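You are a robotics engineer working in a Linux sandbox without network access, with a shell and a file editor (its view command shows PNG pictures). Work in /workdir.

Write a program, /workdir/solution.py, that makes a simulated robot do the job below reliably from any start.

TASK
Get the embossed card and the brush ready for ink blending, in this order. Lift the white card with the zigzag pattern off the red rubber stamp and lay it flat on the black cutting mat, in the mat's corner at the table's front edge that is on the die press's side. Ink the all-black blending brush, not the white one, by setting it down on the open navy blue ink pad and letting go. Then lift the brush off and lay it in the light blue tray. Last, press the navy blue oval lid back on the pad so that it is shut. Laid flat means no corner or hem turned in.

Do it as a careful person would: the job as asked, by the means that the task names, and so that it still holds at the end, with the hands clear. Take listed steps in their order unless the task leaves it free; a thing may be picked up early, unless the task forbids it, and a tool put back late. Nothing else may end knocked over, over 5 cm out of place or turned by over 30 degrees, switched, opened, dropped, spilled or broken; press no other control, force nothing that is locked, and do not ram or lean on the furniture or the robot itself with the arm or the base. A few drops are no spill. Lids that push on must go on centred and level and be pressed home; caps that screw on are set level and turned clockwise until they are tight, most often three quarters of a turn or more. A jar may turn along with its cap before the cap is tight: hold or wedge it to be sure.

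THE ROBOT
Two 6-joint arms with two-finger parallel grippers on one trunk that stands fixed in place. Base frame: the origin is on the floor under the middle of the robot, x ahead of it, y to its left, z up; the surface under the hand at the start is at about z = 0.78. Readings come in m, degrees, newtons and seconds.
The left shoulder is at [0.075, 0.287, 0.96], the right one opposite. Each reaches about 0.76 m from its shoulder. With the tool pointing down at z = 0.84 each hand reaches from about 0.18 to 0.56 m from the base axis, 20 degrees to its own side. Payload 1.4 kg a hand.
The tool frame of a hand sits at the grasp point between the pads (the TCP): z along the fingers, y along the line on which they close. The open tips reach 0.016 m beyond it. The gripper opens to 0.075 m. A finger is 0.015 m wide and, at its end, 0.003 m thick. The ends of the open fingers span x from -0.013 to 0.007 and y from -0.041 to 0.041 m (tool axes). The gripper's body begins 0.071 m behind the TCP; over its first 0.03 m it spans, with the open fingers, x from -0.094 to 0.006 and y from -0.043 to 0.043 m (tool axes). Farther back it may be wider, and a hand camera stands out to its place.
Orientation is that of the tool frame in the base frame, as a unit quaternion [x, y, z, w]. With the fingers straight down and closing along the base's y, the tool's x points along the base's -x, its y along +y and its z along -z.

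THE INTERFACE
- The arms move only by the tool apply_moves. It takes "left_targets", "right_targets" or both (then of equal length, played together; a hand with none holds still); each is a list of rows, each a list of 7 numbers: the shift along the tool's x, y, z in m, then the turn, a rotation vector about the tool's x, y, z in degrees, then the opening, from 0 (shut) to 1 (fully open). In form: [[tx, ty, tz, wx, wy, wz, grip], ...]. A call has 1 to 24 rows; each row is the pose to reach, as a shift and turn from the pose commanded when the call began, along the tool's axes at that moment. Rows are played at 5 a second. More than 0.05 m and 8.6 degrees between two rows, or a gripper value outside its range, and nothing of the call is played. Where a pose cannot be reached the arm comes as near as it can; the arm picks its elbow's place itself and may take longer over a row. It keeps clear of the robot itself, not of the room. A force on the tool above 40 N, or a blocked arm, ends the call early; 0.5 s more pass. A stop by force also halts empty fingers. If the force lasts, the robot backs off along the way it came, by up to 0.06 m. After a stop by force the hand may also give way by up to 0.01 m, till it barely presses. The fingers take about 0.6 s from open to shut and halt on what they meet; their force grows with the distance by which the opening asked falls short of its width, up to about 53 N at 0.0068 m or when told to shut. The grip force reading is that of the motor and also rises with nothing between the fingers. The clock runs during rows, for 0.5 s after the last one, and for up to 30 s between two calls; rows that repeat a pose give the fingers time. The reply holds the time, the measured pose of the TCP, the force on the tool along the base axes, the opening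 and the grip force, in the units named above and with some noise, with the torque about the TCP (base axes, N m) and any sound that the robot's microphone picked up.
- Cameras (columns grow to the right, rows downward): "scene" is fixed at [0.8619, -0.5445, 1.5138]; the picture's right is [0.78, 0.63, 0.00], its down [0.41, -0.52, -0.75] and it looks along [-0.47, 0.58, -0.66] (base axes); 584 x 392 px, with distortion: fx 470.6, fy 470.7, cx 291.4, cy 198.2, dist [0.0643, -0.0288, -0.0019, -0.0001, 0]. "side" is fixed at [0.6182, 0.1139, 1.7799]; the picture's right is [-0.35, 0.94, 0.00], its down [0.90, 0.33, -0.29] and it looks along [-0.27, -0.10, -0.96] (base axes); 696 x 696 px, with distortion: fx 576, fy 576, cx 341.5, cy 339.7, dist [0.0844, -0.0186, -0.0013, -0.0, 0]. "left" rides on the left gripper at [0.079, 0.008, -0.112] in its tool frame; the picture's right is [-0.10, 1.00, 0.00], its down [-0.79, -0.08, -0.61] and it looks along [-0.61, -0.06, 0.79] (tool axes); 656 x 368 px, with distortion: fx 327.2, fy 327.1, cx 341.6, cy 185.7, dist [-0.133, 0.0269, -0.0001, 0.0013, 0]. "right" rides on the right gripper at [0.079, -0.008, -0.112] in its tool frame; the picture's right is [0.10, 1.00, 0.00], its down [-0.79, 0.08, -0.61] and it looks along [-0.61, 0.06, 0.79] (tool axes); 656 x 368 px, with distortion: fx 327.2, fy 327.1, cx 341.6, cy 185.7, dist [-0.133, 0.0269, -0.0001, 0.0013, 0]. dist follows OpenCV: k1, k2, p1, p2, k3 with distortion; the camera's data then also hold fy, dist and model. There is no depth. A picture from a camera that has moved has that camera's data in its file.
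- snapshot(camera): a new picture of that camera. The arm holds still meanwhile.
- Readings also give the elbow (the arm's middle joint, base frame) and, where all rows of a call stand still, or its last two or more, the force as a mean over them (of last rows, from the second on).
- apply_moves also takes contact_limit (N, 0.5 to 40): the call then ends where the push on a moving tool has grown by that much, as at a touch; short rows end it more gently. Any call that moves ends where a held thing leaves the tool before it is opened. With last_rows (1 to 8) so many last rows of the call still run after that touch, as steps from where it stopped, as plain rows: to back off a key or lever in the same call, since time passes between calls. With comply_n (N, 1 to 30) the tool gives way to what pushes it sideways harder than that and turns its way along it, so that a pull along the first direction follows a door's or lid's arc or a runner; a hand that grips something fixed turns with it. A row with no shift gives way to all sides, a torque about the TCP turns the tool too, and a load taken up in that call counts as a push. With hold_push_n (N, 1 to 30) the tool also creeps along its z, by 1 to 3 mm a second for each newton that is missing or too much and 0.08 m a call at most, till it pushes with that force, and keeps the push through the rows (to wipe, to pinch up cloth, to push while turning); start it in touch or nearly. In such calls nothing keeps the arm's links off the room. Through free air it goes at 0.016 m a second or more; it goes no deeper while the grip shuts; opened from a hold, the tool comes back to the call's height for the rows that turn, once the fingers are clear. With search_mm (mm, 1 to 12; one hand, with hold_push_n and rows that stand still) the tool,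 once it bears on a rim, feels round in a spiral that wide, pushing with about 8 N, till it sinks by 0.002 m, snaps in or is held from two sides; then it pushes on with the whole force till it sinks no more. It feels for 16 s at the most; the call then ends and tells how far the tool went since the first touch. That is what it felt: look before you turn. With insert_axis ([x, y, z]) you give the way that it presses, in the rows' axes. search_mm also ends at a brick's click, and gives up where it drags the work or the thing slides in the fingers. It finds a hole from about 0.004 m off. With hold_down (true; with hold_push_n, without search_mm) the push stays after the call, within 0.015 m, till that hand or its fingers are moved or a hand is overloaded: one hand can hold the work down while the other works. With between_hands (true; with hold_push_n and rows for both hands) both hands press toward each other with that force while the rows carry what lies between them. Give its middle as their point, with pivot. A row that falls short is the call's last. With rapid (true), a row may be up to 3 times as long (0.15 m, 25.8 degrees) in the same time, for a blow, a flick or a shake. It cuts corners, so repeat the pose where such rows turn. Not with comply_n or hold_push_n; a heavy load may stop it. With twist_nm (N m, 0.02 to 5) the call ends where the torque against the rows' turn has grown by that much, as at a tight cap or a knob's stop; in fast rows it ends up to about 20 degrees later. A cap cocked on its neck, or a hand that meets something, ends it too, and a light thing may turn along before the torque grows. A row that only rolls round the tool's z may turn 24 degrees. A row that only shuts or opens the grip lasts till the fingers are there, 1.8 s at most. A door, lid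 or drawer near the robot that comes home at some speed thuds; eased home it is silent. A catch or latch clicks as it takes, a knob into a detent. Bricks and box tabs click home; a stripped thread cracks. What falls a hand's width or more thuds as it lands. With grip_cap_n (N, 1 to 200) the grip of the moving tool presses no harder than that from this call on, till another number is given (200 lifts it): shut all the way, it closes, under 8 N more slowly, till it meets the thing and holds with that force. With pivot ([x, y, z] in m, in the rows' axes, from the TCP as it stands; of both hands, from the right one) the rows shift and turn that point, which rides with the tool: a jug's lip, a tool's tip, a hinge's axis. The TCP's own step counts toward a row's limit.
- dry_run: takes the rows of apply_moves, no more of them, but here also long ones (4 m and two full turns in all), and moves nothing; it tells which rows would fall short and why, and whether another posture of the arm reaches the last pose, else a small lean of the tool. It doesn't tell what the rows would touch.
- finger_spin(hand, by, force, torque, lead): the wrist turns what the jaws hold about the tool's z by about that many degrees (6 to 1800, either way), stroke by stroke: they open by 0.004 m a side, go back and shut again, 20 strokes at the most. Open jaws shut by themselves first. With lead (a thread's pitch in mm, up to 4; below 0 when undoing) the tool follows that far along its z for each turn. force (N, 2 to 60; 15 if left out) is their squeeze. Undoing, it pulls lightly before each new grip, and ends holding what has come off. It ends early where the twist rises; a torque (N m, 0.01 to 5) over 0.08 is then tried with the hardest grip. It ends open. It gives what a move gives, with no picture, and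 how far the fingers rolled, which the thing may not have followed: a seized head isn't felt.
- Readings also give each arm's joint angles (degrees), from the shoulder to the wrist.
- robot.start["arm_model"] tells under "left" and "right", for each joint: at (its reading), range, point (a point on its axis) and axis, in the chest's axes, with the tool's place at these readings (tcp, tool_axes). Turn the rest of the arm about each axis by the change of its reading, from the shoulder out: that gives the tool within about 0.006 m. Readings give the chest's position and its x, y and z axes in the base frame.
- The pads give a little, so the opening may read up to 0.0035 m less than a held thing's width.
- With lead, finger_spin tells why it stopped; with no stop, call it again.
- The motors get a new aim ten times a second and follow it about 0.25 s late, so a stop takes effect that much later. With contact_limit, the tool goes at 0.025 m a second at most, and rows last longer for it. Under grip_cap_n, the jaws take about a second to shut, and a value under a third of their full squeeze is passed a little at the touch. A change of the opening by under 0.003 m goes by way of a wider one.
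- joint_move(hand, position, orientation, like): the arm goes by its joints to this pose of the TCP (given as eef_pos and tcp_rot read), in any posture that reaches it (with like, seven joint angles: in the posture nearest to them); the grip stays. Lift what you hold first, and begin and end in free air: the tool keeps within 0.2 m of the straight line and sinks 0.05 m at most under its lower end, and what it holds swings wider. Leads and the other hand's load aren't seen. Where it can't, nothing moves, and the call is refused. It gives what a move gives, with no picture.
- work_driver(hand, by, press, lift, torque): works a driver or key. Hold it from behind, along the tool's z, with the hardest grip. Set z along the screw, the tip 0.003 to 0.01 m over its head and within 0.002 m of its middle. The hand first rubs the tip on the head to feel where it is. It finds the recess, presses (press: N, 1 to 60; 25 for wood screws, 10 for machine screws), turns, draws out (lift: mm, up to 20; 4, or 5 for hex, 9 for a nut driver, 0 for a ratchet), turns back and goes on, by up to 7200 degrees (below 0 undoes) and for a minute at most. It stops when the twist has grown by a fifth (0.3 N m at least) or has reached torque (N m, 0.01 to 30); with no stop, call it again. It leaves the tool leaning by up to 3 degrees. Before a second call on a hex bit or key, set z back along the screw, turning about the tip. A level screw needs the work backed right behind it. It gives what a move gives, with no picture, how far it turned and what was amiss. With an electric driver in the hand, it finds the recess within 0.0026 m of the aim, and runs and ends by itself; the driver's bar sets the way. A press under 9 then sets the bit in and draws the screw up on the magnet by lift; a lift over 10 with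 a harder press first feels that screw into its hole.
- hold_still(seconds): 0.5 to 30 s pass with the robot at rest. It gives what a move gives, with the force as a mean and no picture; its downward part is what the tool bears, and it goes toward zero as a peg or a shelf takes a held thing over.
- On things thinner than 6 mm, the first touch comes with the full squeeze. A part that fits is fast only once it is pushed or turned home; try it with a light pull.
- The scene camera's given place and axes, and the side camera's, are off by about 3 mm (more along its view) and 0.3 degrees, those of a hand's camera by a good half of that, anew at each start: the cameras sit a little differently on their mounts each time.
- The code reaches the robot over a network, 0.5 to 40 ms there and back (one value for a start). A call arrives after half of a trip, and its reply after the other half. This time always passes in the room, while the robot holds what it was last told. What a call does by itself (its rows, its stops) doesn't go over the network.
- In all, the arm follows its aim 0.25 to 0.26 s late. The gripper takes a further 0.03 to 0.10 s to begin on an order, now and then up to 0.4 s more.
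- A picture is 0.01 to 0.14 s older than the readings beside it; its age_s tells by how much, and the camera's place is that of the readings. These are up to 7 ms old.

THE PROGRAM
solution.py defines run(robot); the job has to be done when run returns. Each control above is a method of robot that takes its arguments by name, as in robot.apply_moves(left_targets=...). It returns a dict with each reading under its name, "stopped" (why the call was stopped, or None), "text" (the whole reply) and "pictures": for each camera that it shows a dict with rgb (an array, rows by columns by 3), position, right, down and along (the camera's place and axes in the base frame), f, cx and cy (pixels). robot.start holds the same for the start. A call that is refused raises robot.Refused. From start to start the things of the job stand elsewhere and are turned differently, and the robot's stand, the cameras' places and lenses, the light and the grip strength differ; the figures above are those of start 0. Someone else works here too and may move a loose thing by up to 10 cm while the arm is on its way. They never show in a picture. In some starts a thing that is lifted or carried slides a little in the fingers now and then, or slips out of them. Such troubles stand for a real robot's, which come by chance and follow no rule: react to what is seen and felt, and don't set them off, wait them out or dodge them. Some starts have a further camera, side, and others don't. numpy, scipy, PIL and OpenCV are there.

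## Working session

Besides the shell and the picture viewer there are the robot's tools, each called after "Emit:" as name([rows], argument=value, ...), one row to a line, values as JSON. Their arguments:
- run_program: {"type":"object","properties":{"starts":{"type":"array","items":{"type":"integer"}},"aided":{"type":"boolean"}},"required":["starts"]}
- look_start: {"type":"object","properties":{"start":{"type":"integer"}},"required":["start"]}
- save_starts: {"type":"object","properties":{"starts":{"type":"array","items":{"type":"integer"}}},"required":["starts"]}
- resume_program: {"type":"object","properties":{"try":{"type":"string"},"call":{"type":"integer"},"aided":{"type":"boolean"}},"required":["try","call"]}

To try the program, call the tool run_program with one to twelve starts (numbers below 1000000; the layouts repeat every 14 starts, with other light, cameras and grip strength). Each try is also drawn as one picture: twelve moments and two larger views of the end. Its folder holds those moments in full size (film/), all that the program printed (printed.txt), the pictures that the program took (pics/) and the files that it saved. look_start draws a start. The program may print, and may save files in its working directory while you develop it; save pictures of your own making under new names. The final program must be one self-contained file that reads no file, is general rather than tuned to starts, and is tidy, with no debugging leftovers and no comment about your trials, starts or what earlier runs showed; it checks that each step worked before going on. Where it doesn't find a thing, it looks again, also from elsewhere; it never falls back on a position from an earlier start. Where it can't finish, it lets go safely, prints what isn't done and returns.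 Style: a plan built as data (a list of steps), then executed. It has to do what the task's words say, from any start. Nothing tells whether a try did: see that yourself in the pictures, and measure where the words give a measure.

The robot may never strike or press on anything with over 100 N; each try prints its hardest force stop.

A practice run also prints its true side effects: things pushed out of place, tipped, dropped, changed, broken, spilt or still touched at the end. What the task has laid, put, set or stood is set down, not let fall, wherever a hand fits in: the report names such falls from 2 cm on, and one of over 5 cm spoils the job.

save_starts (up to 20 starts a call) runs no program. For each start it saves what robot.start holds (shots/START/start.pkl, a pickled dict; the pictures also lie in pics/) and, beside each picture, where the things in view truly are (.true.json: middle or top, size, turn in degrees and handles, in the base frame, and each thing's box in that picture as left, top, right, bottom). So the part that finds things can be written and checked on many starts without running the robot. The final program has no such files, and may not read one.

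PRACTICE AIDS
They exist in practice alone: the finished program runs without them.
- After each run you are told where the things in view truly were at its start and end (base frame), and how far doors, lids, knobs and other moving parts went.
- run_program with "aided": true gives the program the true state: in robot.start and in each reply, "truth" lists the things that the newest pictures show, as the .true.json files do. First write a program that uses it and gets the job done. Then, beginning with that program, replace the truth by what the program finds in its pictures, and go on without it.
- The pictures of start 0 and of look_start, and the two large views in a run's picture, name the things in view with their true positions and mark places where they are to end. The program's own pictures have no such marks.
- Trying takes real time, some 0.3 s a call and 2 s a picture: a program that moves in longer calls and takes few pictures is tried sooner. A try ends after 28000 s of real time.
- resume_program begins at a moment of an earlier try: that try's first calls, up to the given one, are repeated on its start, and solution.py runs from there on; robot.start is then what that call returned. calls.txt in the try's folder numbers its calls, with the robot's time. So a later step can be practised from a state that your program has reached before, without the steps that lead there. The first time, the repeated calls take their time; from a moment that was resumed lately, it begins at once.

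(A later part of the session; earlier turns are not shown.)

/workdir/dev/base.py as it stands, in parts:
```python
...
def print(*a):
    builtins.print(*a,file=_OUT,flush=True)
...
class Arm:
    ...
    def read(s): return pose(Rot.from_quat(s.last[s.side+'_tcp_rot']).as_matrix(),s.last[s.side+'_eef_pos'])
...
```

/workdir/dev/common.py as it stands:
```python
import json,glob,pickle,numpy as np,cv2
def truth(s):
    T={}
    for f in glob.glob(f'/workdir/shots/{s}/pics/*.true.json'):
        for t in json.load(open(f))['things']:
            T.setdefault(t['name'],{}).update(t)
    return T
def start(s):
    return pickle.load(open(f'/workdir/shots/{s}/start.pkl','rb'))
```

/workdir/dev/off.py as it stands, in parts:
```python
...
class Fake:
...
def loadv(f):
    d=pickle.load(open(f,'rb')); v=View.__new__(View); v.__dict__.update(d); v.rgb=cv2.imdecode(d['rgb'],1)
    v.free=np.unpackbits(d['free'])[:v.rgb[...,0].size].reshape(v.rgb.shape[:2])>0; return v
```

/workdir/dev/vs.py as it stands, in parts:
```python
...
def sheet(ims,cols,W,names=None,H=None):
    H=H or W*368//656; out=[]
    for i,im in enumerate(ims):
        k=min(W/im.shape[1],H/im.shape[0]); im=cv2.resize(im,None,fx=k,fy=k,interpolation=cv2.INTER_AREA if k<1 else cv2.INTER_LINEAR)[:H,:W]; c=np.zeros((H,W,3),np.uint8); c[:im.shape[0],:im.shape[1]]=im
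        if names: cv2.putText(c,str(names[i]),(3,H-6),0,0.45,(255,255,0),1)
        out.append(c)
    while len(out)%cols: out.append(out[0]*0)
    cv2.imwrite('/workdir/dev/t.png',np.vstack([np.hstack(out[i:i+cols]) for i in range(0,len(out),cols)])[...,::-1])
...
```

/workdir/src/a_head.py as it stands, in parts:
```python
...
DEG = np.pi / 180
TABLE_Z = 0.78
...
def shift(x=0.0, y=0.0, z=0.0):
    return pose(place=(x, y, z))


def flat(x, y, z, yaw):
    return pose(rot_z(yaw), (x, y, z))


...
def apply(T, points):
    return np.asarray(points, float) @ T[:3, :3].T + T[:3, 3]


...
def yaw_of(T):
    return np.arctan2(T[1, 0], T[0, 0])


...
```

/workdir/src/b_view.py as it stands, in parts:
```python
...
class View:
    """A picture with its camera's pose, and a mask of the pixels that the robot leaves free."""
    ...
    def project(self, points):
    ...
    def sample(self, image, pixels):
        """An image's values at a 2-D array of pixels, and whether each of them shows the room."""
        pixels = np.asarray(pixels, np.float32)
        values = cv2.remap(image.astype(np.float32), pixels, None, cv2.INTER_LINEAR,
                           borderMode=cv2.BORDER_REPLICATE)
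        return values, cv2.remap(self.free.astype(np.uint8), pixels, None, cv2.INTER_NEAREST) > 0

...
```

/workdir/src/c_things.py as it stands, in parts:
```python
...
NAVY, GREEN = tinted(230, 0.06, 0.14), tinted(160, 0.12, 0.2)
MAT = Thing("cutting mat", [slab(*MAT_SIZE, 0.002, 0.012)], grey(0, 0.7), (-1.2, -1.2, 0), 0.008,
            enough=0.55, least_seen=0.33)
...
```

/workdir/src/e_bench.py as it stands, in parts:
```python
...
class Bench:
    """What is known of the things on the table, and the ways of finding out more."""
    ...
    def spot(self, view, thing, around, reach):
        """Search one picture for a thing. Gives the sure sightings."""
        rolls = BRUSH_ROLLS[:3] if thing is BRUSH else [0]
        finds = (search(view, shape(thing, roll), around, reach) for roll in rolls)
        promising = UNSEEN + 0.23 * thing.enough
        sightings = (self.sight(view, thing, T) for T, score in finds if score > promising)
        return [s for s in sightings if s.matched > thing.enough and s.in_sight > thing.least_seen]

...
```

Emit:
run_program(starts=[41,42,43,44,45,46,47,50,52,54], aided=true)

```text
start 41: the program ran to its end; ended at 318 s after 242 calls; force stops 0; side effects: none; picture: runs/029_start41/film.png
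truly, at the start (base frame, m): zigzag card middle [0.742, 0.069, 0.789], its own corners [[0.654, 0.069, 0.789], [0.72, -0.016, 0.788], [0.831, 0.07, 0.789], [0.764, 0.155, 0.789]], 100% lying open; near left corner of the cutting mat top [0.555, 0.105, 0.782], turned -90.0 degrees; blending brush middle [0.332, 0.039, 0.792], turned 176.0 degrees; ink pad middle [0.39, -0.067, 0.787], turned 116.0 degrees; powder tray top [0.289, -0.332, 0.783], turned -130.0 degrees; ink pad lid middle [0.26, -0.1, 0.786], turned -90.0 degrees; heat tool switch middle [0.517, -0.178, 0.838], slid to 0.0 (shut 0.0, open 0.01); powder tray middle [0.289, -0.332, 0.791], turned -130.0 degrees; heat tool middle [0.546, -0.122, 0.808], turned 62.0 degrees; heat tool stand middle [0.543, -0.129, 0.793], turned to -0.0 degrees (shut 0.0, open 80.0); clear press plate middle [0.485, 0.318, 0.781], turned -88.0 degrees; opal powder jar middle [0.675, -0.218, 0.799], turned -152.0 degrees; card offcut middle [0.54, 0.448, 0.78], its own corners [[0.491, 0.448, 0.78], [0.497, 0.425, 0.78], [0.589, 0.448, 0.78], [0.583, 0.471, 0.78]], 100% lying open; graph paper middle [0.702, -0.128, 0.783], its own corners [[0.63, 0.024, 0.783], [0.574, -0.237, 0.783], [0.774, -0.28, 0.783], [0.83, -0.019, 0.783]], 100% lying open
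truly, at the end (base frame, m): zigzag card middle [0.557, 0.109, 0.783], its own corners [[0.503, 0.039, 0.783], [0.611, 0.038, 0.783], [0.611, 0.178, 0.783], [0.503, 0.179, 0.783]], 100% lying open; near left corner of the cutting mat top [0.555, 0.105, 0.782], turned -90.0 degrees; blending brush middle [0.281, -0.328, 0.797], turned 88.0 degrees; ink pad middle [0.391, -0.067, 0.787], turned 116.0 degrees; powder tray top [0.289, -0.332, 0.783], turned -130.0 degrees; powder tray middle [0.289, -0.332, 0.791], turned -130.0 degrees; heatproof tile middle [0.508, -0.505, 0.783], turned -90.0 degrees; clear press plate middle [0.485, 0.318, 0.781], turned -88.0 degrees; card offcut middle [0.54, 0.448, 0.78], its own corners [[0.491, 0.448, 0.78], [0.497, 0.425, 0.78], [0.589, 0.448, 0.78], [0.583, 0.471, 0.78]], 100% lying open; heat tool cord middle [0.495, -0.691, 0.785]
truly, parts that move: heat tool switch slides from 0 (shut) to 10 (open) mm: 0 at the start, 0 to 0 on the way, 0 at the end; heat tool stand turns from 0 (shut) to 80 (open) degrees: -0 at the start, -0 to -0 on the way, -0 at the end; press bed slides from 0 (shut) to 270 (open) mm: 0 at the start, 0 to 0 on the way, 0 at the end; die press crank turns from 0 (shut) to 1432 (open) degrees: 0 at the start, 0 to 0 on the way, 0 at the end
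Trying to lay the brush in the tray: the black brush is not under the hand
Trying to lay the brush in the tray: the black brush needs another grasp than was planned
All done.

start 42: the program ran to its end; ended at 325 s after 244 calls; force stops 0; side effects: none; picture: runs/029_start42/film.png
truly, at the start (base frame, m): zigzag card middle [0.742, 0.069, 0.789], its own corners [[0.654, 0.069, 0.789], [0.72, -0.016, 0.788], [0.831, 0.07, 0.789], [0.764, 0.155, 0.789]], 100% lying open; near left corner of the cutting mat top [0.555, 0.105, 0.782], turned -90.0 degrees; blending brush middle [0.287, 0.129, 0.792], turned 76.0 degrees; ink pad middle [0.389, -0.036, 0.787], turned -116.0 degrees; powder tray top [0.257, -0.319, 0.783], turned -98.0 degrees; ink pad lid middle [0.26, -0.1, 0.786], turned -90.0 degrees; heat tool switch middle [0.517, -0.178, 0.838], slid to 0.0 (shut 0.0, open 0.01); powder tray middle [0.257, -0.319, 0.791], turned -98.0 degrees; heat tool middle [0.546, -0.122, 0.808], turned 62.0 degrees; heat tool stand middle [0.543, -0.129, 0.793], turned to -0.0 degrees (shut 0.0, open 80.0); clear press plate middle [0.485, 0.318, 0.781], turned -88.0 degrees; opal powder jar middle [0.675, -0.218, 0.799], turned -152.0 degrees; graph paper middle [0.702, -0.128, 0.783], its own corners [[0.63, 0.024, 0.783], [0.574, -0.237, 0.783], [0.774, -0.28, 0.783], [0.83, -0.019, 0.783]], 100% lying open; cutting mat middle [0.706, -0.102, 0.781], turned -90.0 degrees
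truly, at the end (base frame, m): zigzag card middle [0.56, 0.11, 0.783], its own corners [[0.505, 0.041, 0.783], [0.613, 0.04, 0.783], [0.614, 0.18, 0.783], [0.506, 0.181, 0.783]], 100% lying open; near left corner of the cutting mat top [0.556, 0.104, 0.782], turned -90.0 degrees; blending brush middle [0.252, -0.319, 0.796], turned 110.0 degrees; ink pad middle [0.391, -0.036, 0.787], turned -115.0 degrees; powder tray top [0.257, -0.319, 0.783], turned -98.0 degrees; powder tray middle [0.257, -0.319, 0.791], turned -98.0 degrees; heatproof tile middle [0.508, -0.505, 0.783], turned -90.0 degrees; clear press plate middle [0.485, 0.318, 0.781], turned -88.0 degrees; card offcut middle [0.54, 0.448, 0.78], its own corners [[0.491, 0.448, 0.78], [0.497, 0.425, 0.78], [0.589, 0.448, 0.78], [0.583, 0.471, 0.78]], 100% lying open; heat tool cord middle [0.495, -0.691, 0.785]
truly, parts that move: heat tool switch slides from 0 (shut) to 10 (open) mm: 0 at the start, 0 to 0 on the way, 0 at the end; heat tool stand turns from 0 (shut) to 80 (open) degrees: -0 at the start, -0 to -0 on the way, -0 at the end; press bed slides from 0 (shut) to 270 (open) mm: 0 at the start, 0 to 0 on the way, 0 at the end; die press crank turns from 0 (shut) to 1432 (open) degrees: 0 at the start, 0 to 0 on the way, 0 at the end
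All done.

start 43: the program ran to its end; ended at 63 s after 52 calls; force stops 0; side effects: none; picture: runs/029_start43/film.png
truly, at the start (base frame, m): zigzag card middle [0.742, 0.069, 0.789], its own corners [[0.654, 0.069, 0.789], [0.72, -0.016, 0.788], [0.831, 0.07, 0.789], [0.764, 0.155, 0.789]], 100% lying open; near left corner of the cutting mat top [0.555, 0.105, 0.782], turned -90.0 degrees; blending brush middle [0.245, 0.132, 0.792], turned -43.0 degrees; ink pad middle [0.401, -0.035, 0.787], turned 96.0 degrees; powder tray top [0.332, -0.323, 0.783], turned -167.0 degrees; ink pad lid middle [0.26, -0.1, 0.786], turned -90.0 degrees; heat tool switch middle [0.517, -0.178, 0.838], slid to 0.0 (shut 0.0, open 0.01); powder tray middle [0.332, -0.323, 0.791], turned -167.0 degrees; heat tool middle [0.546, -0.122, 0.808], turned 62.0 degrees; heat tool stand middle [0.543, -0.129, 0.793], turned to -0.0 degrees (shut 0.0, open 80.0); clear press plate middle [0.485, 0.318, 0.781], turned -88.0 degrees; opal powder jar middle [0.675, -0.218, 0.799], turned -152.0 degrees; card offcut middle [0.54, 0.448, 0.78], its own corners [[0.491, 0.448, 0.78], [0.497, 0.425, 0.78], [0.589, 0.448, 0.78], [0.583, 0.471, 0.78]], 100% lying open; graph paper middle [0.702, -0.128, 0.783], its own corners [[0.63, 0.024, 0.783], [0.574, -0.237, 0.783], [0.774, -0.28, 0.783], [0.83, -0.019, 0.783]], 100% lying open
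truly, at the end (base frame, m): zigzag card middle [0.742, 0.069, 0.789], its own corners [[0.654, 0.069, 0.789], [0.72, -0.016, 0.788], [0.831, 0.07, 0.789], [0.764, 0.155, 0.789]], 100% lying open; near left corner of the cutting mat top [0.555, 0.105, 0.782], turned -90.0 degrees; blending brush middle [0.245, 0.132, 0.792], turned -43.0 degrees; ink pad middle [0.401, -0.035, 0.787], turned 96.0 degrees; powder tray top [0.332, -0.323, 0.783], turned -167.0 degrees; powder tray middle [0.332, -0.323, 0.791], turned -167.0 degrees; clear press plate middle [0.485, 0.318, 0.781], turned -88.0 degrees; heatproof tile middle [0.508, -0.505, 0.783], turned -90.0 degrees; card offcut middle [0.54, 0.448, 0.78], its own corners [[0.491, 0.448, 0.78], [0.497, 0.425, 0.78], [0.589, 0.448, 0.78], [0.583, 0.471, 0.78]], 100% lying open; ink pad lid middle [0.26, -0.1, 0.786], turned -90.0 degrees; heat tool cord middle [0.495, -0.691, 0.785]
truly, parts that move: heat tool switch slides from 0 (shut) to 10 (open) mm: 0 at the start, 0 to 0 on the way, 0 at the end; heat tool stand turns from 0 (shut) to 80 (open) degrees: -0 at the start, -0 to -0 on the way, -0 at the end; press bed slides from 0 (shut) to 270 (open) mm: 0 at the start, 0 to 0 on the way, 0 at the end; die press crank turns from 0 (shut) to 1432 (open) degrees: 0 at the start, 0 to 0 on the way, 0 at the end
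Trying to find the die press's side of the mat: the die press is not to be seen
Trying to find the die press's side of the mat: the die press is not to be seen
Not done: find the die press's side of the mat; lift the card off the stamp and lay it on the mat; have the card lie flat in the mat's corner; set the black brush down on the ink pad; lay the brush in the tray; press the lid on the ink pad; see that the card still lies in the corner

start 44: the program ran to its end; ended at 327 s after 227 calls; force stops 0; side effects: none; picture: runs/029_start44/film.png
truly, at the start (base frame, m): zigzag card middle [0.742, 0.169, 0.789], its own corners [[0.654, 0.169, 0.789], [0.72, 0.084, 0.788], [0.831, 0.17, 0.789], [0.764, 0.255, 0.789]], 100% lying open; near left corner of the cutting mat top [0.555, 0.205, 0.782], turned -90.0 degrees; blending brush middle [0.294, 0.164, 0.792], turned -35.0 degrees; ink pad middle [0.386, 0.015, 0.787], turned -161.0 degrees; powder tray top [0.272, -0.265, 0.783], turned -99.0 degrees; ink pad lid middle [0.26, 0.0, 0.786], turned -90.0 degrees; powder tray middle [0.272, -0.265, 0.791], turned -99.0 degrees; heat tool switch middle [0.517, -0.078, 0.838], slid to 0.0 (shut 0.0, open 0.01); heat tool middle [0.546, -0.022, 0.808], turned 62.0 degrees; heat tool stand middle [0.543, -0.029, 0.793], turned to -0.0 degrees (shut 0.0, open 80.0); clear press plate middle [0.485, 0.418, 0.781], turned -88.0 degrees
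truly, at the end (base frame, m): zigzag card middle [0.556, 0.208, 0.783], its own corners [[0.505, 0.136, 0.783], [0.613, 0.14, 0.783], [0.607, 0.28, 0.783], [0.499, 0.275, 0.783]], 100% lying open; near left corner of the cutting mat top [0.556, 0.205, 0.782], turned -90.0 degrees; blending brush middle [0.269, -0.267, 0.796], turned 108.0 degrees; ink pad middle [0.386, 0.013, 0.787], turned -161.0 degrees; powder tray top [0.272, -0.265, 0.783], turned -99.0 degrees; powder tray middle [0.272, -0.265, 0.791], turned -99.0 degrees; clear press plate middle [0.485, 0.418, 0.781], turned -88.0 degrees; heatproof tile middle [0.508, -0.405, 0.783], turned -90.0 degrees; heat tool cord middle [0.496, -0.591, 0.785]; card offcut middle [0.54, 0.548, 0.78], its own corners [[0.491, 0.548, 0.78], [0.497, 0.525, 0.78], [0.589, 0.548, 0.78], [0.583, 0.571, 0.78]], 100% lying open
truly, parts that move: heat tool switch slides from 0 (shut) to 10 (open) mm: 0 at the start, 0 to 0 on the way, 0 at the end; heat tool stand turns from 0 (shut) to 80 (open) degrees: -0 at the start, -0 to -0 on the way, -0 at the end; press bed slides from 0 (shut) to 270 (open) mm: 0 at the start, 0 to 0 on the way, 0 at the end
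All done.

start 45: the program ran to its end; ended at 302 s after 241 calls; force stops 0; side effects: none; picture: runs/029_start45/film.png
truly, at the start (base frame, m): zigzag card middle [0.742, 0.069, 0.789], its own corners [[0.654, 0.069, 0.789], [0.72, -0.016, 0.788], [0.831, 0.07, 0.789], [0.764, 0.155, 0.789]], 100% lying open; near left corner of the cutting mat top [0.555, 0.105, 0.782], turned -90.0 degrees; blending brush middle [0.289, 0.082, 0.792], turned 49.0 degrees; ink pad middle [0.385, -0.067, 0.787], turned -98.0 degrees; powder tray top [0.29, -0.309, 0.783], turned 79.0 degrees; ink pad lid middle [0.26, -0.1, 0.786], turned -90.0 degrees; heat tool switch middle [0.517, -0.178, 0.838], slid to 0.0 (shut 0.0, open 0.01); powder tray middle [0.29, -0.309, 0.791], turned 79.0 degrees; heat tool middle [0.546, -0.122, 0.808], turned 62.0 degrees; heat tool stand middle [0.543, -0.129, 0.793], turned to -0.0 degrees (shut 0.0, open 80.0); clear press plate middle [0.485, 0.318, 0.781], turned -88.0 degrees; opal powder jar middle [0.675, -0.218, 0.799], turned -152.0 degrees; graph paper middle [0.702, -0.128, 0.783], its own corners [[0.63, 0.024, 0.783], [0.574, -0.237, 0.783], [0.774, -0.28, 0.783], [0.83, -0.019, 0.783]], 100% lying open
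truly, at the end (base frame, m): zigzag card middle [0.561, 0.11, 0.783], its own corners [[0.509, 0.038, 0.783], [0.617, 0.041, 0.783], [0.614, 0.181, 0.783], [0.506, 0.178, 0.783]], 100% lying open; near left corner of the cutting mat top [0.555, 0.105, 0.782], turned -90.0 degrees; blending brush middle [0.29, -0.308, 0.796], turned 106.0 degrees; ink pad middle [0.386, -0.067, 0.787], turned -99.0 degrees; powder tray top [0.29, -0.309, 0.783], turned 79.0 degrees; powder tray middle [0.29, -0.309, 0.791], turned 79.0 degrees; heatproof tile middle [0.508, -0.505, 0.783], turned -90.0 degrees; clear press plate middle [0.485, 0.318, 0.781], turned -88.0 degrees; card offcut middle [0.54, 0.448, 0.78], its own corners [[0.491, 0.448, 0.78], [0.497, 0.425, 0.78], [0.589, 0.448, 0.78], [0.583, 0.471, 0.78]], 100% lying open; heat tool cord middle [0.495, -0.691, 0.785]
truly, parts that move: heat tool switch slides from 0 (shut) to 10 (open) mm: 0 at the start, 0 to 0 on the way, 0 at the end; heat tool stand turns from 0 (shut) to 80 (open) degrees: -0 at the start, -0 to -0 on the way, -0 at the end; die press crank turns from 0 (shut) to 1432 (open) degrees: 0 at the start, 0 to 0 on the way, 0 at the end; press bed slides from 0 (shut) to 270 (open) mm: 0 at the start, 0 to 0 on the way, 0 at the end
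All done.

start 46: the program ran to its end; ended at 458 s after 359 calls; force stops 0; side effects: none; picture: runs/029_start46/film.png
truly, at the start (base frame, m): zigzag card middle [0.742, 0.069, 0.789], its own corners [[0.654, 0.069, 0.789], [0.72, -0.016, 0.788], [0.831, 0.07, 0.789], [0.764, 0.155, 0.789]], 100% lying open; near left corner of the cutting mat top [0.555, 0.105, 0.782], turned -90.0 degrees; blending brush middle [0.377, 0.118, 0.792], turned -15.0 degrees; ink pad middle [0.379, -0.069, 0.787], turned -16.0 degrees; powder tray top [0.302, -0.375, 0.783], turned 159.0 degrees; ink pad lid middle [0.26, -0.1, 0.786], turned -90.0 degrees; heat tool switch middle [0.517, -0.178, 0.838], slid to 0.0 (shut 0.0, open 0.01); powder tray middle [0.302, -0.375, 0.791], turned 159.0 degrees; heat tool middle [0.546, -0.122, 0.808], turned 62.0 degrees; heat tool stand middle [0.543, -0.129, 0.793], turned to -0.0 degrees (shut 0.0, open 80.0); clear press plate middle [0.485, 0.318, 0.781], turned -88.0 degrees
truly, at the end (base frame, m): zigzag card middle [0.556, 0.111, 0.783], its own corners [[0.502, 0.041, 0.783], [0.61, 0.041, 0.783], [0.611, 0.181, 0.783], [0.503, 0.181, 0.783]], 100% lying open; near left corner of the cutting mat top [0.556, 0.104, 0.782], turned -90.0 degrees; blending brush middle [0.301, -0.377, 0.796], turned -175.0 degrees; ink pad middle [0.379, -0.069, 0.787], turned -18.0 degrees; powder tray top [0.302, -0.375, 0.783], turned 159.0 degrees; powder tray middle [0.302, -0.375, 0.791], turned 159.0 degrees; heatproof tile middle [0.508, -0.505, 0.783], turned -90.0 degrees; clear press plate middle [0.485, 0.318, 0.781], turned -88.0 degrees; card offcut middle [0.54, 0.448, 0.78], its own corners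 [[0.491, 0.448, 0.78], [0.497, 0.425, 0.78], [0.589, 0.448, 0.78], [0.583, 0.471, 0.78]], 100% lying open; heat tool cord middle [0.495, -0.691, 0.785]
truly, parts that move: heat tool switch slides from 0 (shut) to 10 (open) mm: 0 at the start, 0 to 0 on the way, 0 at the end; heat tool stand turns from 0 (shut) to 80 (open) degrees: -0 at the start, -0 to -0 on the way, -0 at the end; press bed slides from 0 (shut) to 270 (open) mm: 0 at the start, 0 to 0 on the way, 0 at the end; die press crank turns from 0 (shut) to 1432 (open) degrees: 0 at the start, 0 to 0 on the way, 0 at the end
Trying to set the black brush down on the ink pad: the black brush is not under the hand
Trying to press the lid on the ink pad: the lid did not snap home
All done.

start 47: the program ran to its end; ended at 347 s after 247 calls; force stops 0; side effects: none; picture: runs/029_start47/film.png
truly, at the start (base frame, m): zigzag card middle [0.742, 0.069, 0.789], its own corners [[0.654, 0.069, 0.789], [0.72, -0.016, 0.788], [0.831, 0.07, 0.789], [0.764, 0.155, 0.789]], 100% lying open; near left corner of the cutting mat top [0.555, 0.105, 0.782], turned -90.0 degrees; blending brush middle [0.317, 0.049, 0.792], turned -33.0 degrees; ink pad middle [0.384, -0.169, 0.787], turned -117.0 degrees; powder tray top [0.294, -0.399, 0.783], turned -52.0 degrees; ink pad lid middle [0.26, -0.1, 0.786], turned -90.0 degrees; heat tool switch middle [0.517, -0.178, 0.838], slid to 0.0 (shut 0.0, open 0.01); heat tool middle [0.546, -0.122, 0.808], turned 62.0 degrees; heat tool stand middle [0.543, -0.129, 0.793], turned to -0.0 degrees (shut 0.0, open 80.0); powder tray middle [0.294, -0.399, 0.791], turned -52.0 degrees; clear press plate middle [0.485, 0.318, 0.781], turned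 -88.0 degrees; opal powder jar middle [0.675, -0.218, 0.799], turned -152.0 degrees
truly, at the end (base frame, m): zigzag card middle [0.56, 0.111, 0.783], its own corners [[0.508, 0.039, 0.783], [0.616, 0.043, 0.783], [0.611, 0.183, 0.783], [0.503, 0.179, 0.783]], 100% lying open; near left corner of the cutting mat top [0.556, 0.105, 0.782], turned -90.0 degrees; blending brush middle [0.293, -0.397, 0.796], turned 155.0 degrees; ink pad middle [0.383, -0.169, 0.787], turned -117.0 degrees; powder tray top [0.294, -0.399, 0.783], turned -52.0 degrees; powder tray middle [0.294, -0.399, 0.791], turned -52.0 degrees; heatproof tile middle [0.508, -0.505, 0.783], turned -90.0 degrees; clear press plate middle [0.485, 0.318, 0.781], turned -88.0 degrees; ink pad lid middle [0.383, -0.169, 0.792], turned -117.0 degrees; card offcut middle [0.54, 0.448, 0.78], its own corners [[0.491, 0.448, 0.78], [0.497, 0.425, 0.78], [0.589, 0.448, 0.78], [0.583, 0.471, 0.78]], 100% lying open; heat tool cord middle [0.495, -0.691, 0.785]
truly, parts that move: heat tool switch slides from 0 (shut) to 10 (open) mm: 0 at the start, 0 to 0 on the way, 0 at the end; heat tool stand turns from 0 (shut) to 80 (open) degrees: -0 at the start, -0 to -0 on the way, -0 at the end; die press crank turns from 0 (shut) to 1432 (open) degrees: 0 at the start, 0 to 0 on the way, 0 at the end; press bed slides from 0 (shut) to 270 (open) mm: 0 at the start, 0 to 0 on the way, 0 at the end
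Trying to set the black brush down on the ink pad: the black brush is not under the hand
Trying to set the black brush down on the ink pad: the black brush is not where it was seen before
All done.

start 50: the program ran to its end; ended at 270 s after 214 calls; force stops 0; side effects: none; picture: runs/029_start50/film.png
truly, at the start (base frame, m): zigzag card middle [0.792, 0.319, 0.789], its own corners [[0.704, 0.319, 0.789], [0.77, 0.234, 0.788], [0.881, 0.32, 0.789], [0.814, 0.405, 0.789]], 100% lying open; near left corner of the cutting mat top [0.605, 0.355, 0.782], turned -90.0 degrees; blending brush middle [0.421, 0.429, 0.792], turned -178.0 degrees; ink pad middle [0.457, 0.223, 0.787], turned -87.0 degrees; powder tray top [0.348, -0.106, 0.783], turned 60.0 degrees; powder tray middle [0.348, -0.106, 0.791], turned 60.0 degrees; ink pad lid middle [0.31, 0.15, 0.786], turned -90.0 degrees; heat tool switch middle [0.567, 0.072, 0.838], slid to 0.0 (shut 0.0, open 0.01); heat tool middle [0.596, 0.128, 0.808], turned 62.0 degrees; heat tool stand middle [0.593, 0.121, 0.793], turned to -0.0 degrees (shut 0.0, open 80.0); clear press plate middle [0.535, 0.568, 0.781], turned -88.0 degrees; heatproof tile middle [0.558, -0.255, 0.783], turned -90.0 degrees
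truly, at the end (base frame, m): zigzag card middle [0.606, 0.359, 0.783], its own corners [[0.558, 0.285, 0.783], [0.666, 0.294, 0.783], [0.654, 0.434, 0.783], [0.546, 0.425, 0.783]], 100% lying open; near left corner of the cutting mat top [0.606, 0.355, 0.782], turned -90.0 degrees; blending brush middle [0.35, -0.106, 0.796], turned 34.0 degrees; ink pad middle [0.458, 0.224, 0.787], turned -87.0 degrees; powder tray top [0.348, -0.106, 0.783], turned 60.0 degrees; ink pad lid middle [0.458, 0.224, 0.792], turned -88.0 degrees; heat tool cord middle [0.546, -0.441, 0.785]; clear press plate middle [0.535, 0.568, 0.781], turned -88.0 degrees; powder tray middle [0.348, -0.106, 0.791], turned 60.0 degrees
truly, parts that move: heat tool switch slides from 0 (shut) to 10 (open) mm: 0 at the start, 0 to 0 on the way, 0 at the end; heat tool stand turns from 0 (shut) to 80 (open) degrees: -0 at the start, -0 to -0 on the way, -0 at the end
All done.

start 52: the program ran to its end; ended at 259 s after 208 calls; force stops 0; side effects: none; picture: runs/029_start52/film.png
truly, at the start (base frame, m): zigzag card middle [0.547, 0.574, 0.789], its own corners [[0.484, 0.511, 0.789], [0.592, 0.498, 0.788], [0.609, 0.637, 0.789], [0.501, 0.65, 0.789]], 100% lying open; near left corner of the cutting mat top [0.389, 0.467, 0.782], turned -45.0 degrees; blending brush middle [0.279, 0.375, 0.792], turned -63.0 degrees; ink pad middle [0.382, 0.252, 0.787], turned -50.0 degrees; powder tray top [0.507, -0.076, 0.783], turned 71.0 degrees; clear press plate middle [0.189, 0.568, 0.781], turned -43.0 degrees; powder tray middle [0.507, -0.076, 0.791], turned 71.0 degrees; die storage board middle [0.325, 0.696, 0.781], turned -47.0 degrees; lattice cover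 die middle [0.327, 0.697, 0.782], turned -49.0 degrees; rubber background stamp middle [0.499, 0.6, 0.785], turned -38.0 degrees; heat tool middle [0.543, 0.3, 0.808], turned 107.0 degrees; card offcut middle [0.136, 0.699, 0.78], its own corners [[0.101, 0.664, 0.78], [0.122, 0.652, 0.78], [0.171, 0.733, 0.78], [0.15, 0.746, 0.78]], 100% lying open; heat tool stand middle [0.546, 0.293, 0.793], turned to -0.0 degrees (shut 0.0, open 80.0); heat tool switch middle [0.562, 0.24, 0.838], slid to 0.0 (shut 0.0, open 0.01); die press crank middle [0.264, 0.853, 0.915], turned to 0.0 degrees (shut 0.0, open 1432.0); cutting mat middle [0.642, 0.427, 0.781], turned -45.0 degrees
truly, at the end (base frame, m): zigzag card middle [0.386, 0.472, 0.783], its own corners [[0.405, 0.386, 0.784], [0.475, 0.468, 0.784], [0.368, 0.559, 0.783], [0.298, 0.476, 0.783]], 100% lying open; near left corner of the cutting mat top [0.39, 0.467, 0.782], turned -45.0 degrees; blending brush middle [0.507, -0.081, 0.796], turned 43.0 degrees; ink pad middle [0.383, 0.253, 0.787], turned -48.0 degrees; powder tray top [0.507, -0.076, 0.783], turned 71.0 degrees; clear press plate middle [0.189, 0.568, 0.781], turned -43.0 degrees; card offcut middle [0.136, 0.699, 0.78], its own corners [[0.101, 0.664, 0.78], [0.122, 0.652, 0.78], [0.171, 0.733, 0.78], [0.15, 0.746, 0.78]], 100% lying open; die storage board middle [0.325, 0.696, 0.781], turned -47.0 degrees; lattice cover die middle [0.327, 0.697, 0.782], turned -49.0 degrees; ink pad lid middle [0.383, 0.253, 0.792], turned -48.0 degrees; rubber background stamp middle [0.5, 0.601, 0.785], turned -39.0 degrees; die press crank middle [0.264, 0.853, 0.915], turned to 0.0 degrees (shut 0.0, open 1432.0); heat tool middle [0.544, 0.3, 0.808],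 turned 107.0 degrees; press bed middle [0.06, 0.866, 0.825], slid to 0.0 (shut 0.0, open 0.27); heat tool stand middle [0.546, 0.293, 0.793], turned to -0.0 degrees (shut 0.0, open 80.0)
truly, parts that move: heat tool stand turns from 0 (shut) to 80 (open) degrees: -0 at the start, -0 to -0 on the way, -0 at the end; heat tool switch slides from 0 (shut) to 10 (open) mm: 0 at the start, 0 to 0 on the way, 0 at the end; die press crank turns from 0 (shut) to 1432 (open) degrees: 0 at the start, 0 to 0 on the way, 0 at the end; press bed slides from 0 (shut) to 270 (open) mm: 0 at the start, 0 to 0 on the way, 0 at the end
All done.

start 54: the program ran to its end; ended at 297 s after 232 calls; force stops 0; side effects: none; picture: runs/029_start54/film.png
truly, at the start (base frame, m): zigzag card middle [0.742, 0.119, 0.789], its own corners [[0.654, 0.119, 0.789], [0.72, 0.034, 0.788], [0.831, 0.12, 0.789], [0.764, 0.205, 0.789]], 100% lying open; near left corner of the cutting mat top [0.555, 0.155, 0.782], turned -90.0 degrees; blending brush middle [0.369, 0.222, 0.792], turned -17.0 degrees; ink pad middle [0.355, 0.01, 0.787], turned 79.0 degrees; powder tray top [0.27, -0.241, 0.783], turned -69.0 degrees; ink pad lid middle [0.26, -0.05, 0.786], turned -90.0 degrees; powder tray middle [0.27, -0.241, 0.791], turned -69.0 degrees; heat tool switch middle [0.517, -0.128, 0.838], slid to 0.0 (shut 0.0, open 0.01); heat tool middle [0.546, -0.072, 0.808], turned 62.0 degrees; heat tool stand middle [0.543, -0.079, 0.793], turned to -0.0 degrees (shut 0.0, open 80.0); clear press plate middle [0.485, 0.368, 0.781], turned -88.0 degrees
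truly, at the end (base frame, m): zigzag card middle [0.56, 0.158, 0.783], its own corners [[0.506, 0.088, 0.783], [0.614, 0.089, 0.783], [0.613, 0.229, 0.783], [0.505, 0.228, 0.783]], 100% lying open; near left corner of the cutting mat top [0.556, 0.155, 0.782], turned -90.0 degrees; blending brush middle [0.27, -0.242, 0.796], turned -95.0 degrees; ink pad middle [0.357, 0.01, 0.787], turned 78.0 degrees; powder tray top [0.27, -0.241, 0.783], turned -69.0 degrees; powder tray middle [0.27, -0.241, 0.791], turned -69.0 degrees; clear press plate middle [0.485, 0.368, 0.781], turned -88.0 degrees; heatproof tile middle [0.508, -0.455, 0.783], turned -90.0 degrees; heat tool cord middle [0.495, -0.641, 0.785]; card offcut middle [0.54, 0.498, 0.78], its own corners [[0.491, 0.498, 0.78], [0.497, 0.475, 0.78], [0.589, 0.498, 0.78], [0.583, 0.521, 0.78]], 100% lying open
truly, parts that move: heat tool switch slides from 0 (shut) to 10 (open) mm: 0 at the start, 0 to 0 on the way, 0 at the end; heat tool stand turns from 0 (shut) to 80 (open) degrees: -0 at the start, -0 to -0 on the way, -0 at the end; press bed slides from 0 (shut) to 270 (open) mm: 0 at the start, 0 to 0 on the way, 0 at the end; die press crank turns from 0 (shut) to 1432 (open) degrees: 0 at the start, 0 to 0 on the way, 0 at the end
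All done.
```

```bash
cd /workdir/dev; ls ../runs/029_start43/*.pkl | head -16 | xargs -n1 basename | tr '\n' ' '; cat off.py; cat > t42.py <<'E'
from t15 import *
import off
off.TRACE=print; off.ERR=lambda th,T,*a:f'{T[:3,3].round(3)} {yaw_of(T)/DEG:.0f}'
b=Bench(Fake(0)); fs=sorted(glob.glob('/workdir/runs/029_start43/v*.pkl'))
ims=[];names=[]
v=loadv(fs[0]); S=b.spot(v,MAT,shift(0.7,0,TABLE_Z),(0.25,0.7)); print(S)
grid=flat(0.706,-0.102,0.782,0)
for f in fs[:13]:
    v=loadv(f); A=[]
    for side in (1,-1):
        spots = np.meshgrid(np.arange(-0.5, 0.35, 0.01), side * np.arange(0.33, 1, 0.01), 0.04)
        like, free = v.sample(GREEN(*v.hsv), v.project(apply(grid, np.stack(spots, -1)[:, :, 0])))
        A.append(ndimage.binary_opening(free & (like > 0.5), np.ones((3, 3))).sum())
    print(f[-14:],A)
    if len(ims)<6 and (max(A)>0 or f==fs[0]):
        im=v.rgb.copy(); im[GREEN(*v.hsv)>0.5]=[0,255,0]; im[~v.free]//=2; ims+=[v.rgb,im]; names+=[f[-14:]]*2
sheet(ims,2,560,names,H=376)
E
python t42.py
```

```text
v004_scene.pkl v004_side.pkl v006_scene.pkl v006_side.pkl v008_left.pkl v010_left.pkl v012_left.pkl v014_left.pkl v016_left.pkl v019_right.pkl v021_right.pkl v023_right.pkl v025_right.pkl v027_right.pkl v030_scene.pkl v030_side.pkl import glob,pickle,json,sys,time
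for f in sorted(glob.glob('/workdir/src/[a-y]_*.py')): exec(compile(open(f).read(),f,'exec'))
from common import truth,start
np.set_printoptions(suppress=True,linewidth=200,precision=3)
def TRACE(*a): pass
class Fake:
    def __init__(s,n): s.start=start(n)
def loadv(f):
    d=pickle.load(open(f,'rb')); v=View.__new__(View); v.__dict__.update(d); v.rgb=cv2.imdecode(d['rgb'],1)
    v.free=np.unpackbits(d['free'])[:v.rgb[...,0].size].reshape(v.rgb.shape[:2])>0; return v
   fit cutting mat 0 0.74 0.54 [ 0.705 -0.108  0.782] -0
[Sighting(pose=array([[ 1.   ,  0.003, -0.   ,  0.705],
       [-0.003,  1.   ,  0.   , -0.108],
       [ 0.   , -0.   ,  1.   ,  0.782],
       [ 0.   ,  0.   ,  0.   ,  1.   ]]), matched=np.float64(0.7409638554216867), in_sight=np.float64(0.5366666666666666), roll=0)]
v004_scene.pkl [np.int64(0), np.int64(0)]
/v004_side.pkl [np.int64(75), np.int64(0)]
v006_scene.pkl [np.int64(0), np.int64(0)]
/v006_side.pkl [np.int64(75), np.int64(0)]
/v008_left.pkl [np.int64(0), np.int64(0)]
/v010_left.pkl [np.int64(0), np.int64(0)]
/v012_left.pkl [np.int64(78), np.int64(0)]
/v014_left.pkl [np.int64(0), np.int64(0)]
/v016_left.pkl [np.int64(0), np.int64(0)]
v019_right.pkl [np.int64(0), np.int64(0)]
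v021_right.pkl [np.int64(0), np.int64(0)]
v023_right.pkl [np.int64(0), np.int64(0)]
v025_right.pkl [np.int64(0), np.int64(0)]
```

View /workdir/dev/t.png

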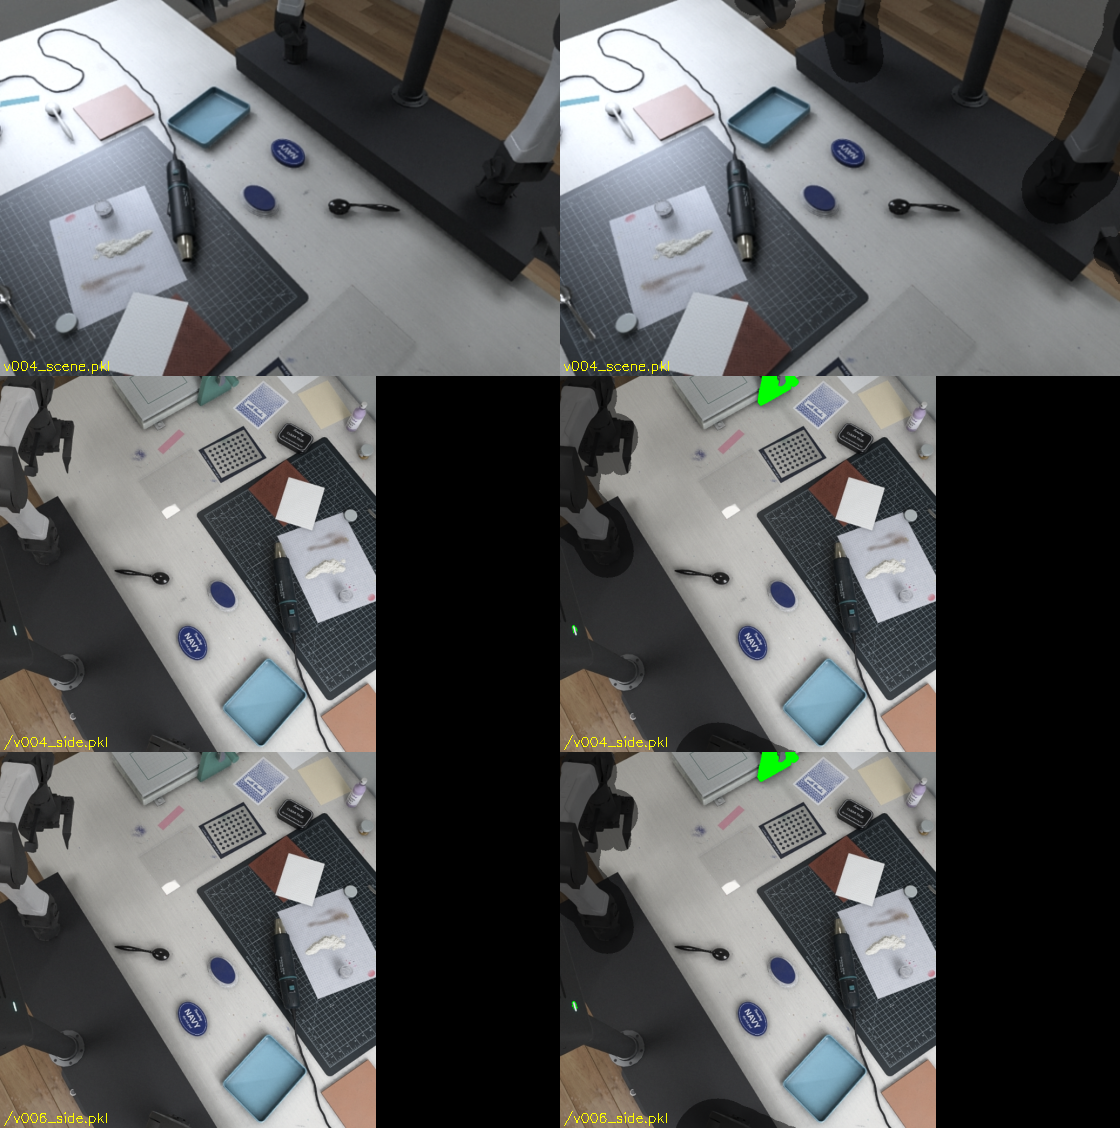

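```bash
cd /workdir/dev; cat > t43.py <<'E'
from t15 import *
import off,re
def area(v,grid):
    A=[]
    for side in (1,-1):
        spots = np.meshgrid(np.arange(-0.5, 0.35, 0.01), side * np.arange(0.33, 1, 0.01), 0.04)
        like, free = v.sample(GREEN(*v.hsv), v.project(apply(grid, np.stack(spots, -1)[:, :, 0])))
        A.append(int(ndimage.binary_opening(free & (like > 0.5), np.ones((3, 3))).sum()))
    return A
def grid_of(n):
    return {2:shift(0,0.1),12:shift(0,0.05),8:shift(0.05,0.25)}.get(n%14,np.eye(4))@flat(0.706,-0.102,0.782,0) if n%14!=10 else flat(0.642,0.427,0.782,45*DEG)
if __name__=='__main__':
    ims=[];names=[]
    for d in sorted(glob.glob('/workdir/runs/01[4-9]*')+glob.glob('/workdir/runs/02[0-29]*')):
        if not os.path.exists(d+'/out.txt'): continue
        m=re.findall(r'\[(\d+)\] STEP (.*)',open(d+'/out.txt').read())
        if len(m)<3 or 'die' not in m[1][1]: continue
        n=int(d.split('start')[1]); R=[]
        for f in sorted(glob.glob(d+'/v*.pkl')):
            k=int(f.split('/v')[-1][:3])
            if int(m[1][0])<k<=int(m[2][0]):
                v=loadv(f); a=area(v,grid_of(n))
                if max(a): R.append(f.split('_')[-1][:2]+f'{a[0]}/{a[1]}')
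                if 'left' in f and (n==43 and k<14 or max(a) and len(ims)<3): ims.append(v.rgb); names.append(f'{n} {k} {a}')
        print(n,*R,end='; ')
    sheet(ims,3,440,names)
    F=[]
    for d in glob.glob('/workdir/shots/*'):
        n=int(d.split('/')[-1]); s=start(n)
        F.append(np.max([area(View(s['pictures'][c]),grid_of(n)) for c in ('scene','side') if c in s['pictures']],0))
    F=np.array(F); print('\n',np.sort(F[:,0]),np.sort(F[:,1])[-12:])
E
python t43.py
```

```text
0 sc260/0 si24/0; 10 sc252/0 si100/0; 2 sc152/0 si45/0; 3 sc76/0 si109/0; 4 sc9/0 le142/0 le95/0 le108/0; 8 si128/0; 0 sc260/0 si24/0; 2 sc152/0 si45/0; 4 sc9/0 le136/0 le86/0 le113/0; 5 sc14/0 le81/0 le64/0; 6 si61/0 le15/0 le93/0 le150/0; 7 sc15/0 le39/0 le54/0 le152/0; 8 si128/0; 9 le18/0 le119/0 le86/0; 11 si94/0 le124/0 le115/0; 12 sc343/0; 13 sc86/0 si15/0; 15 si89/0; 17 si27/0 le40/0 le148/0 le61/0; 19 le117/0 le138/0; 24 sc331/0 si90/0; 25 si184/0; 27 si94/0; 33 sc276/0 si15/0; 12 sc332/0; 25 si184/0; 33 sc276/0 si15/0; 28 sc73/0; 29 si73/0 le14/0 le85/0; 30 sc332/0; 31 le43/0 le144/0 le74/0; 32 le104/0 le58/0 le100/0; 34 sc83/0 si84/0; 35 sc144/0; 36 sc275/0 si112/0; 37 sc56/0 le103/0 le72/0; 38 sc284/0; 39 le124/0 le110/0; 40 sc124/0 si73/0; 41 le45/0 le141/0 le87/0; 42 sc21/0 si54/0 le135/0 le14/0 le124/0; 43 si75/0 le78/0; 44 si18/0 le23/0 le153/0; 45 sc273/0; 46 le103/0 le53/0 le101/0; 47 si102/0; 50 le42/0 le365/0 le215/0; 52 sc144/0; 54 si46/0 le12/0 le89/0; 
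 [  0   0   9  14  15  27  59  61  66  73  81  86  87  89 107 128 152 218 247 255 264 274 278 338] [0 0 0 0 0 0 0 0 0 0 0 0]
```

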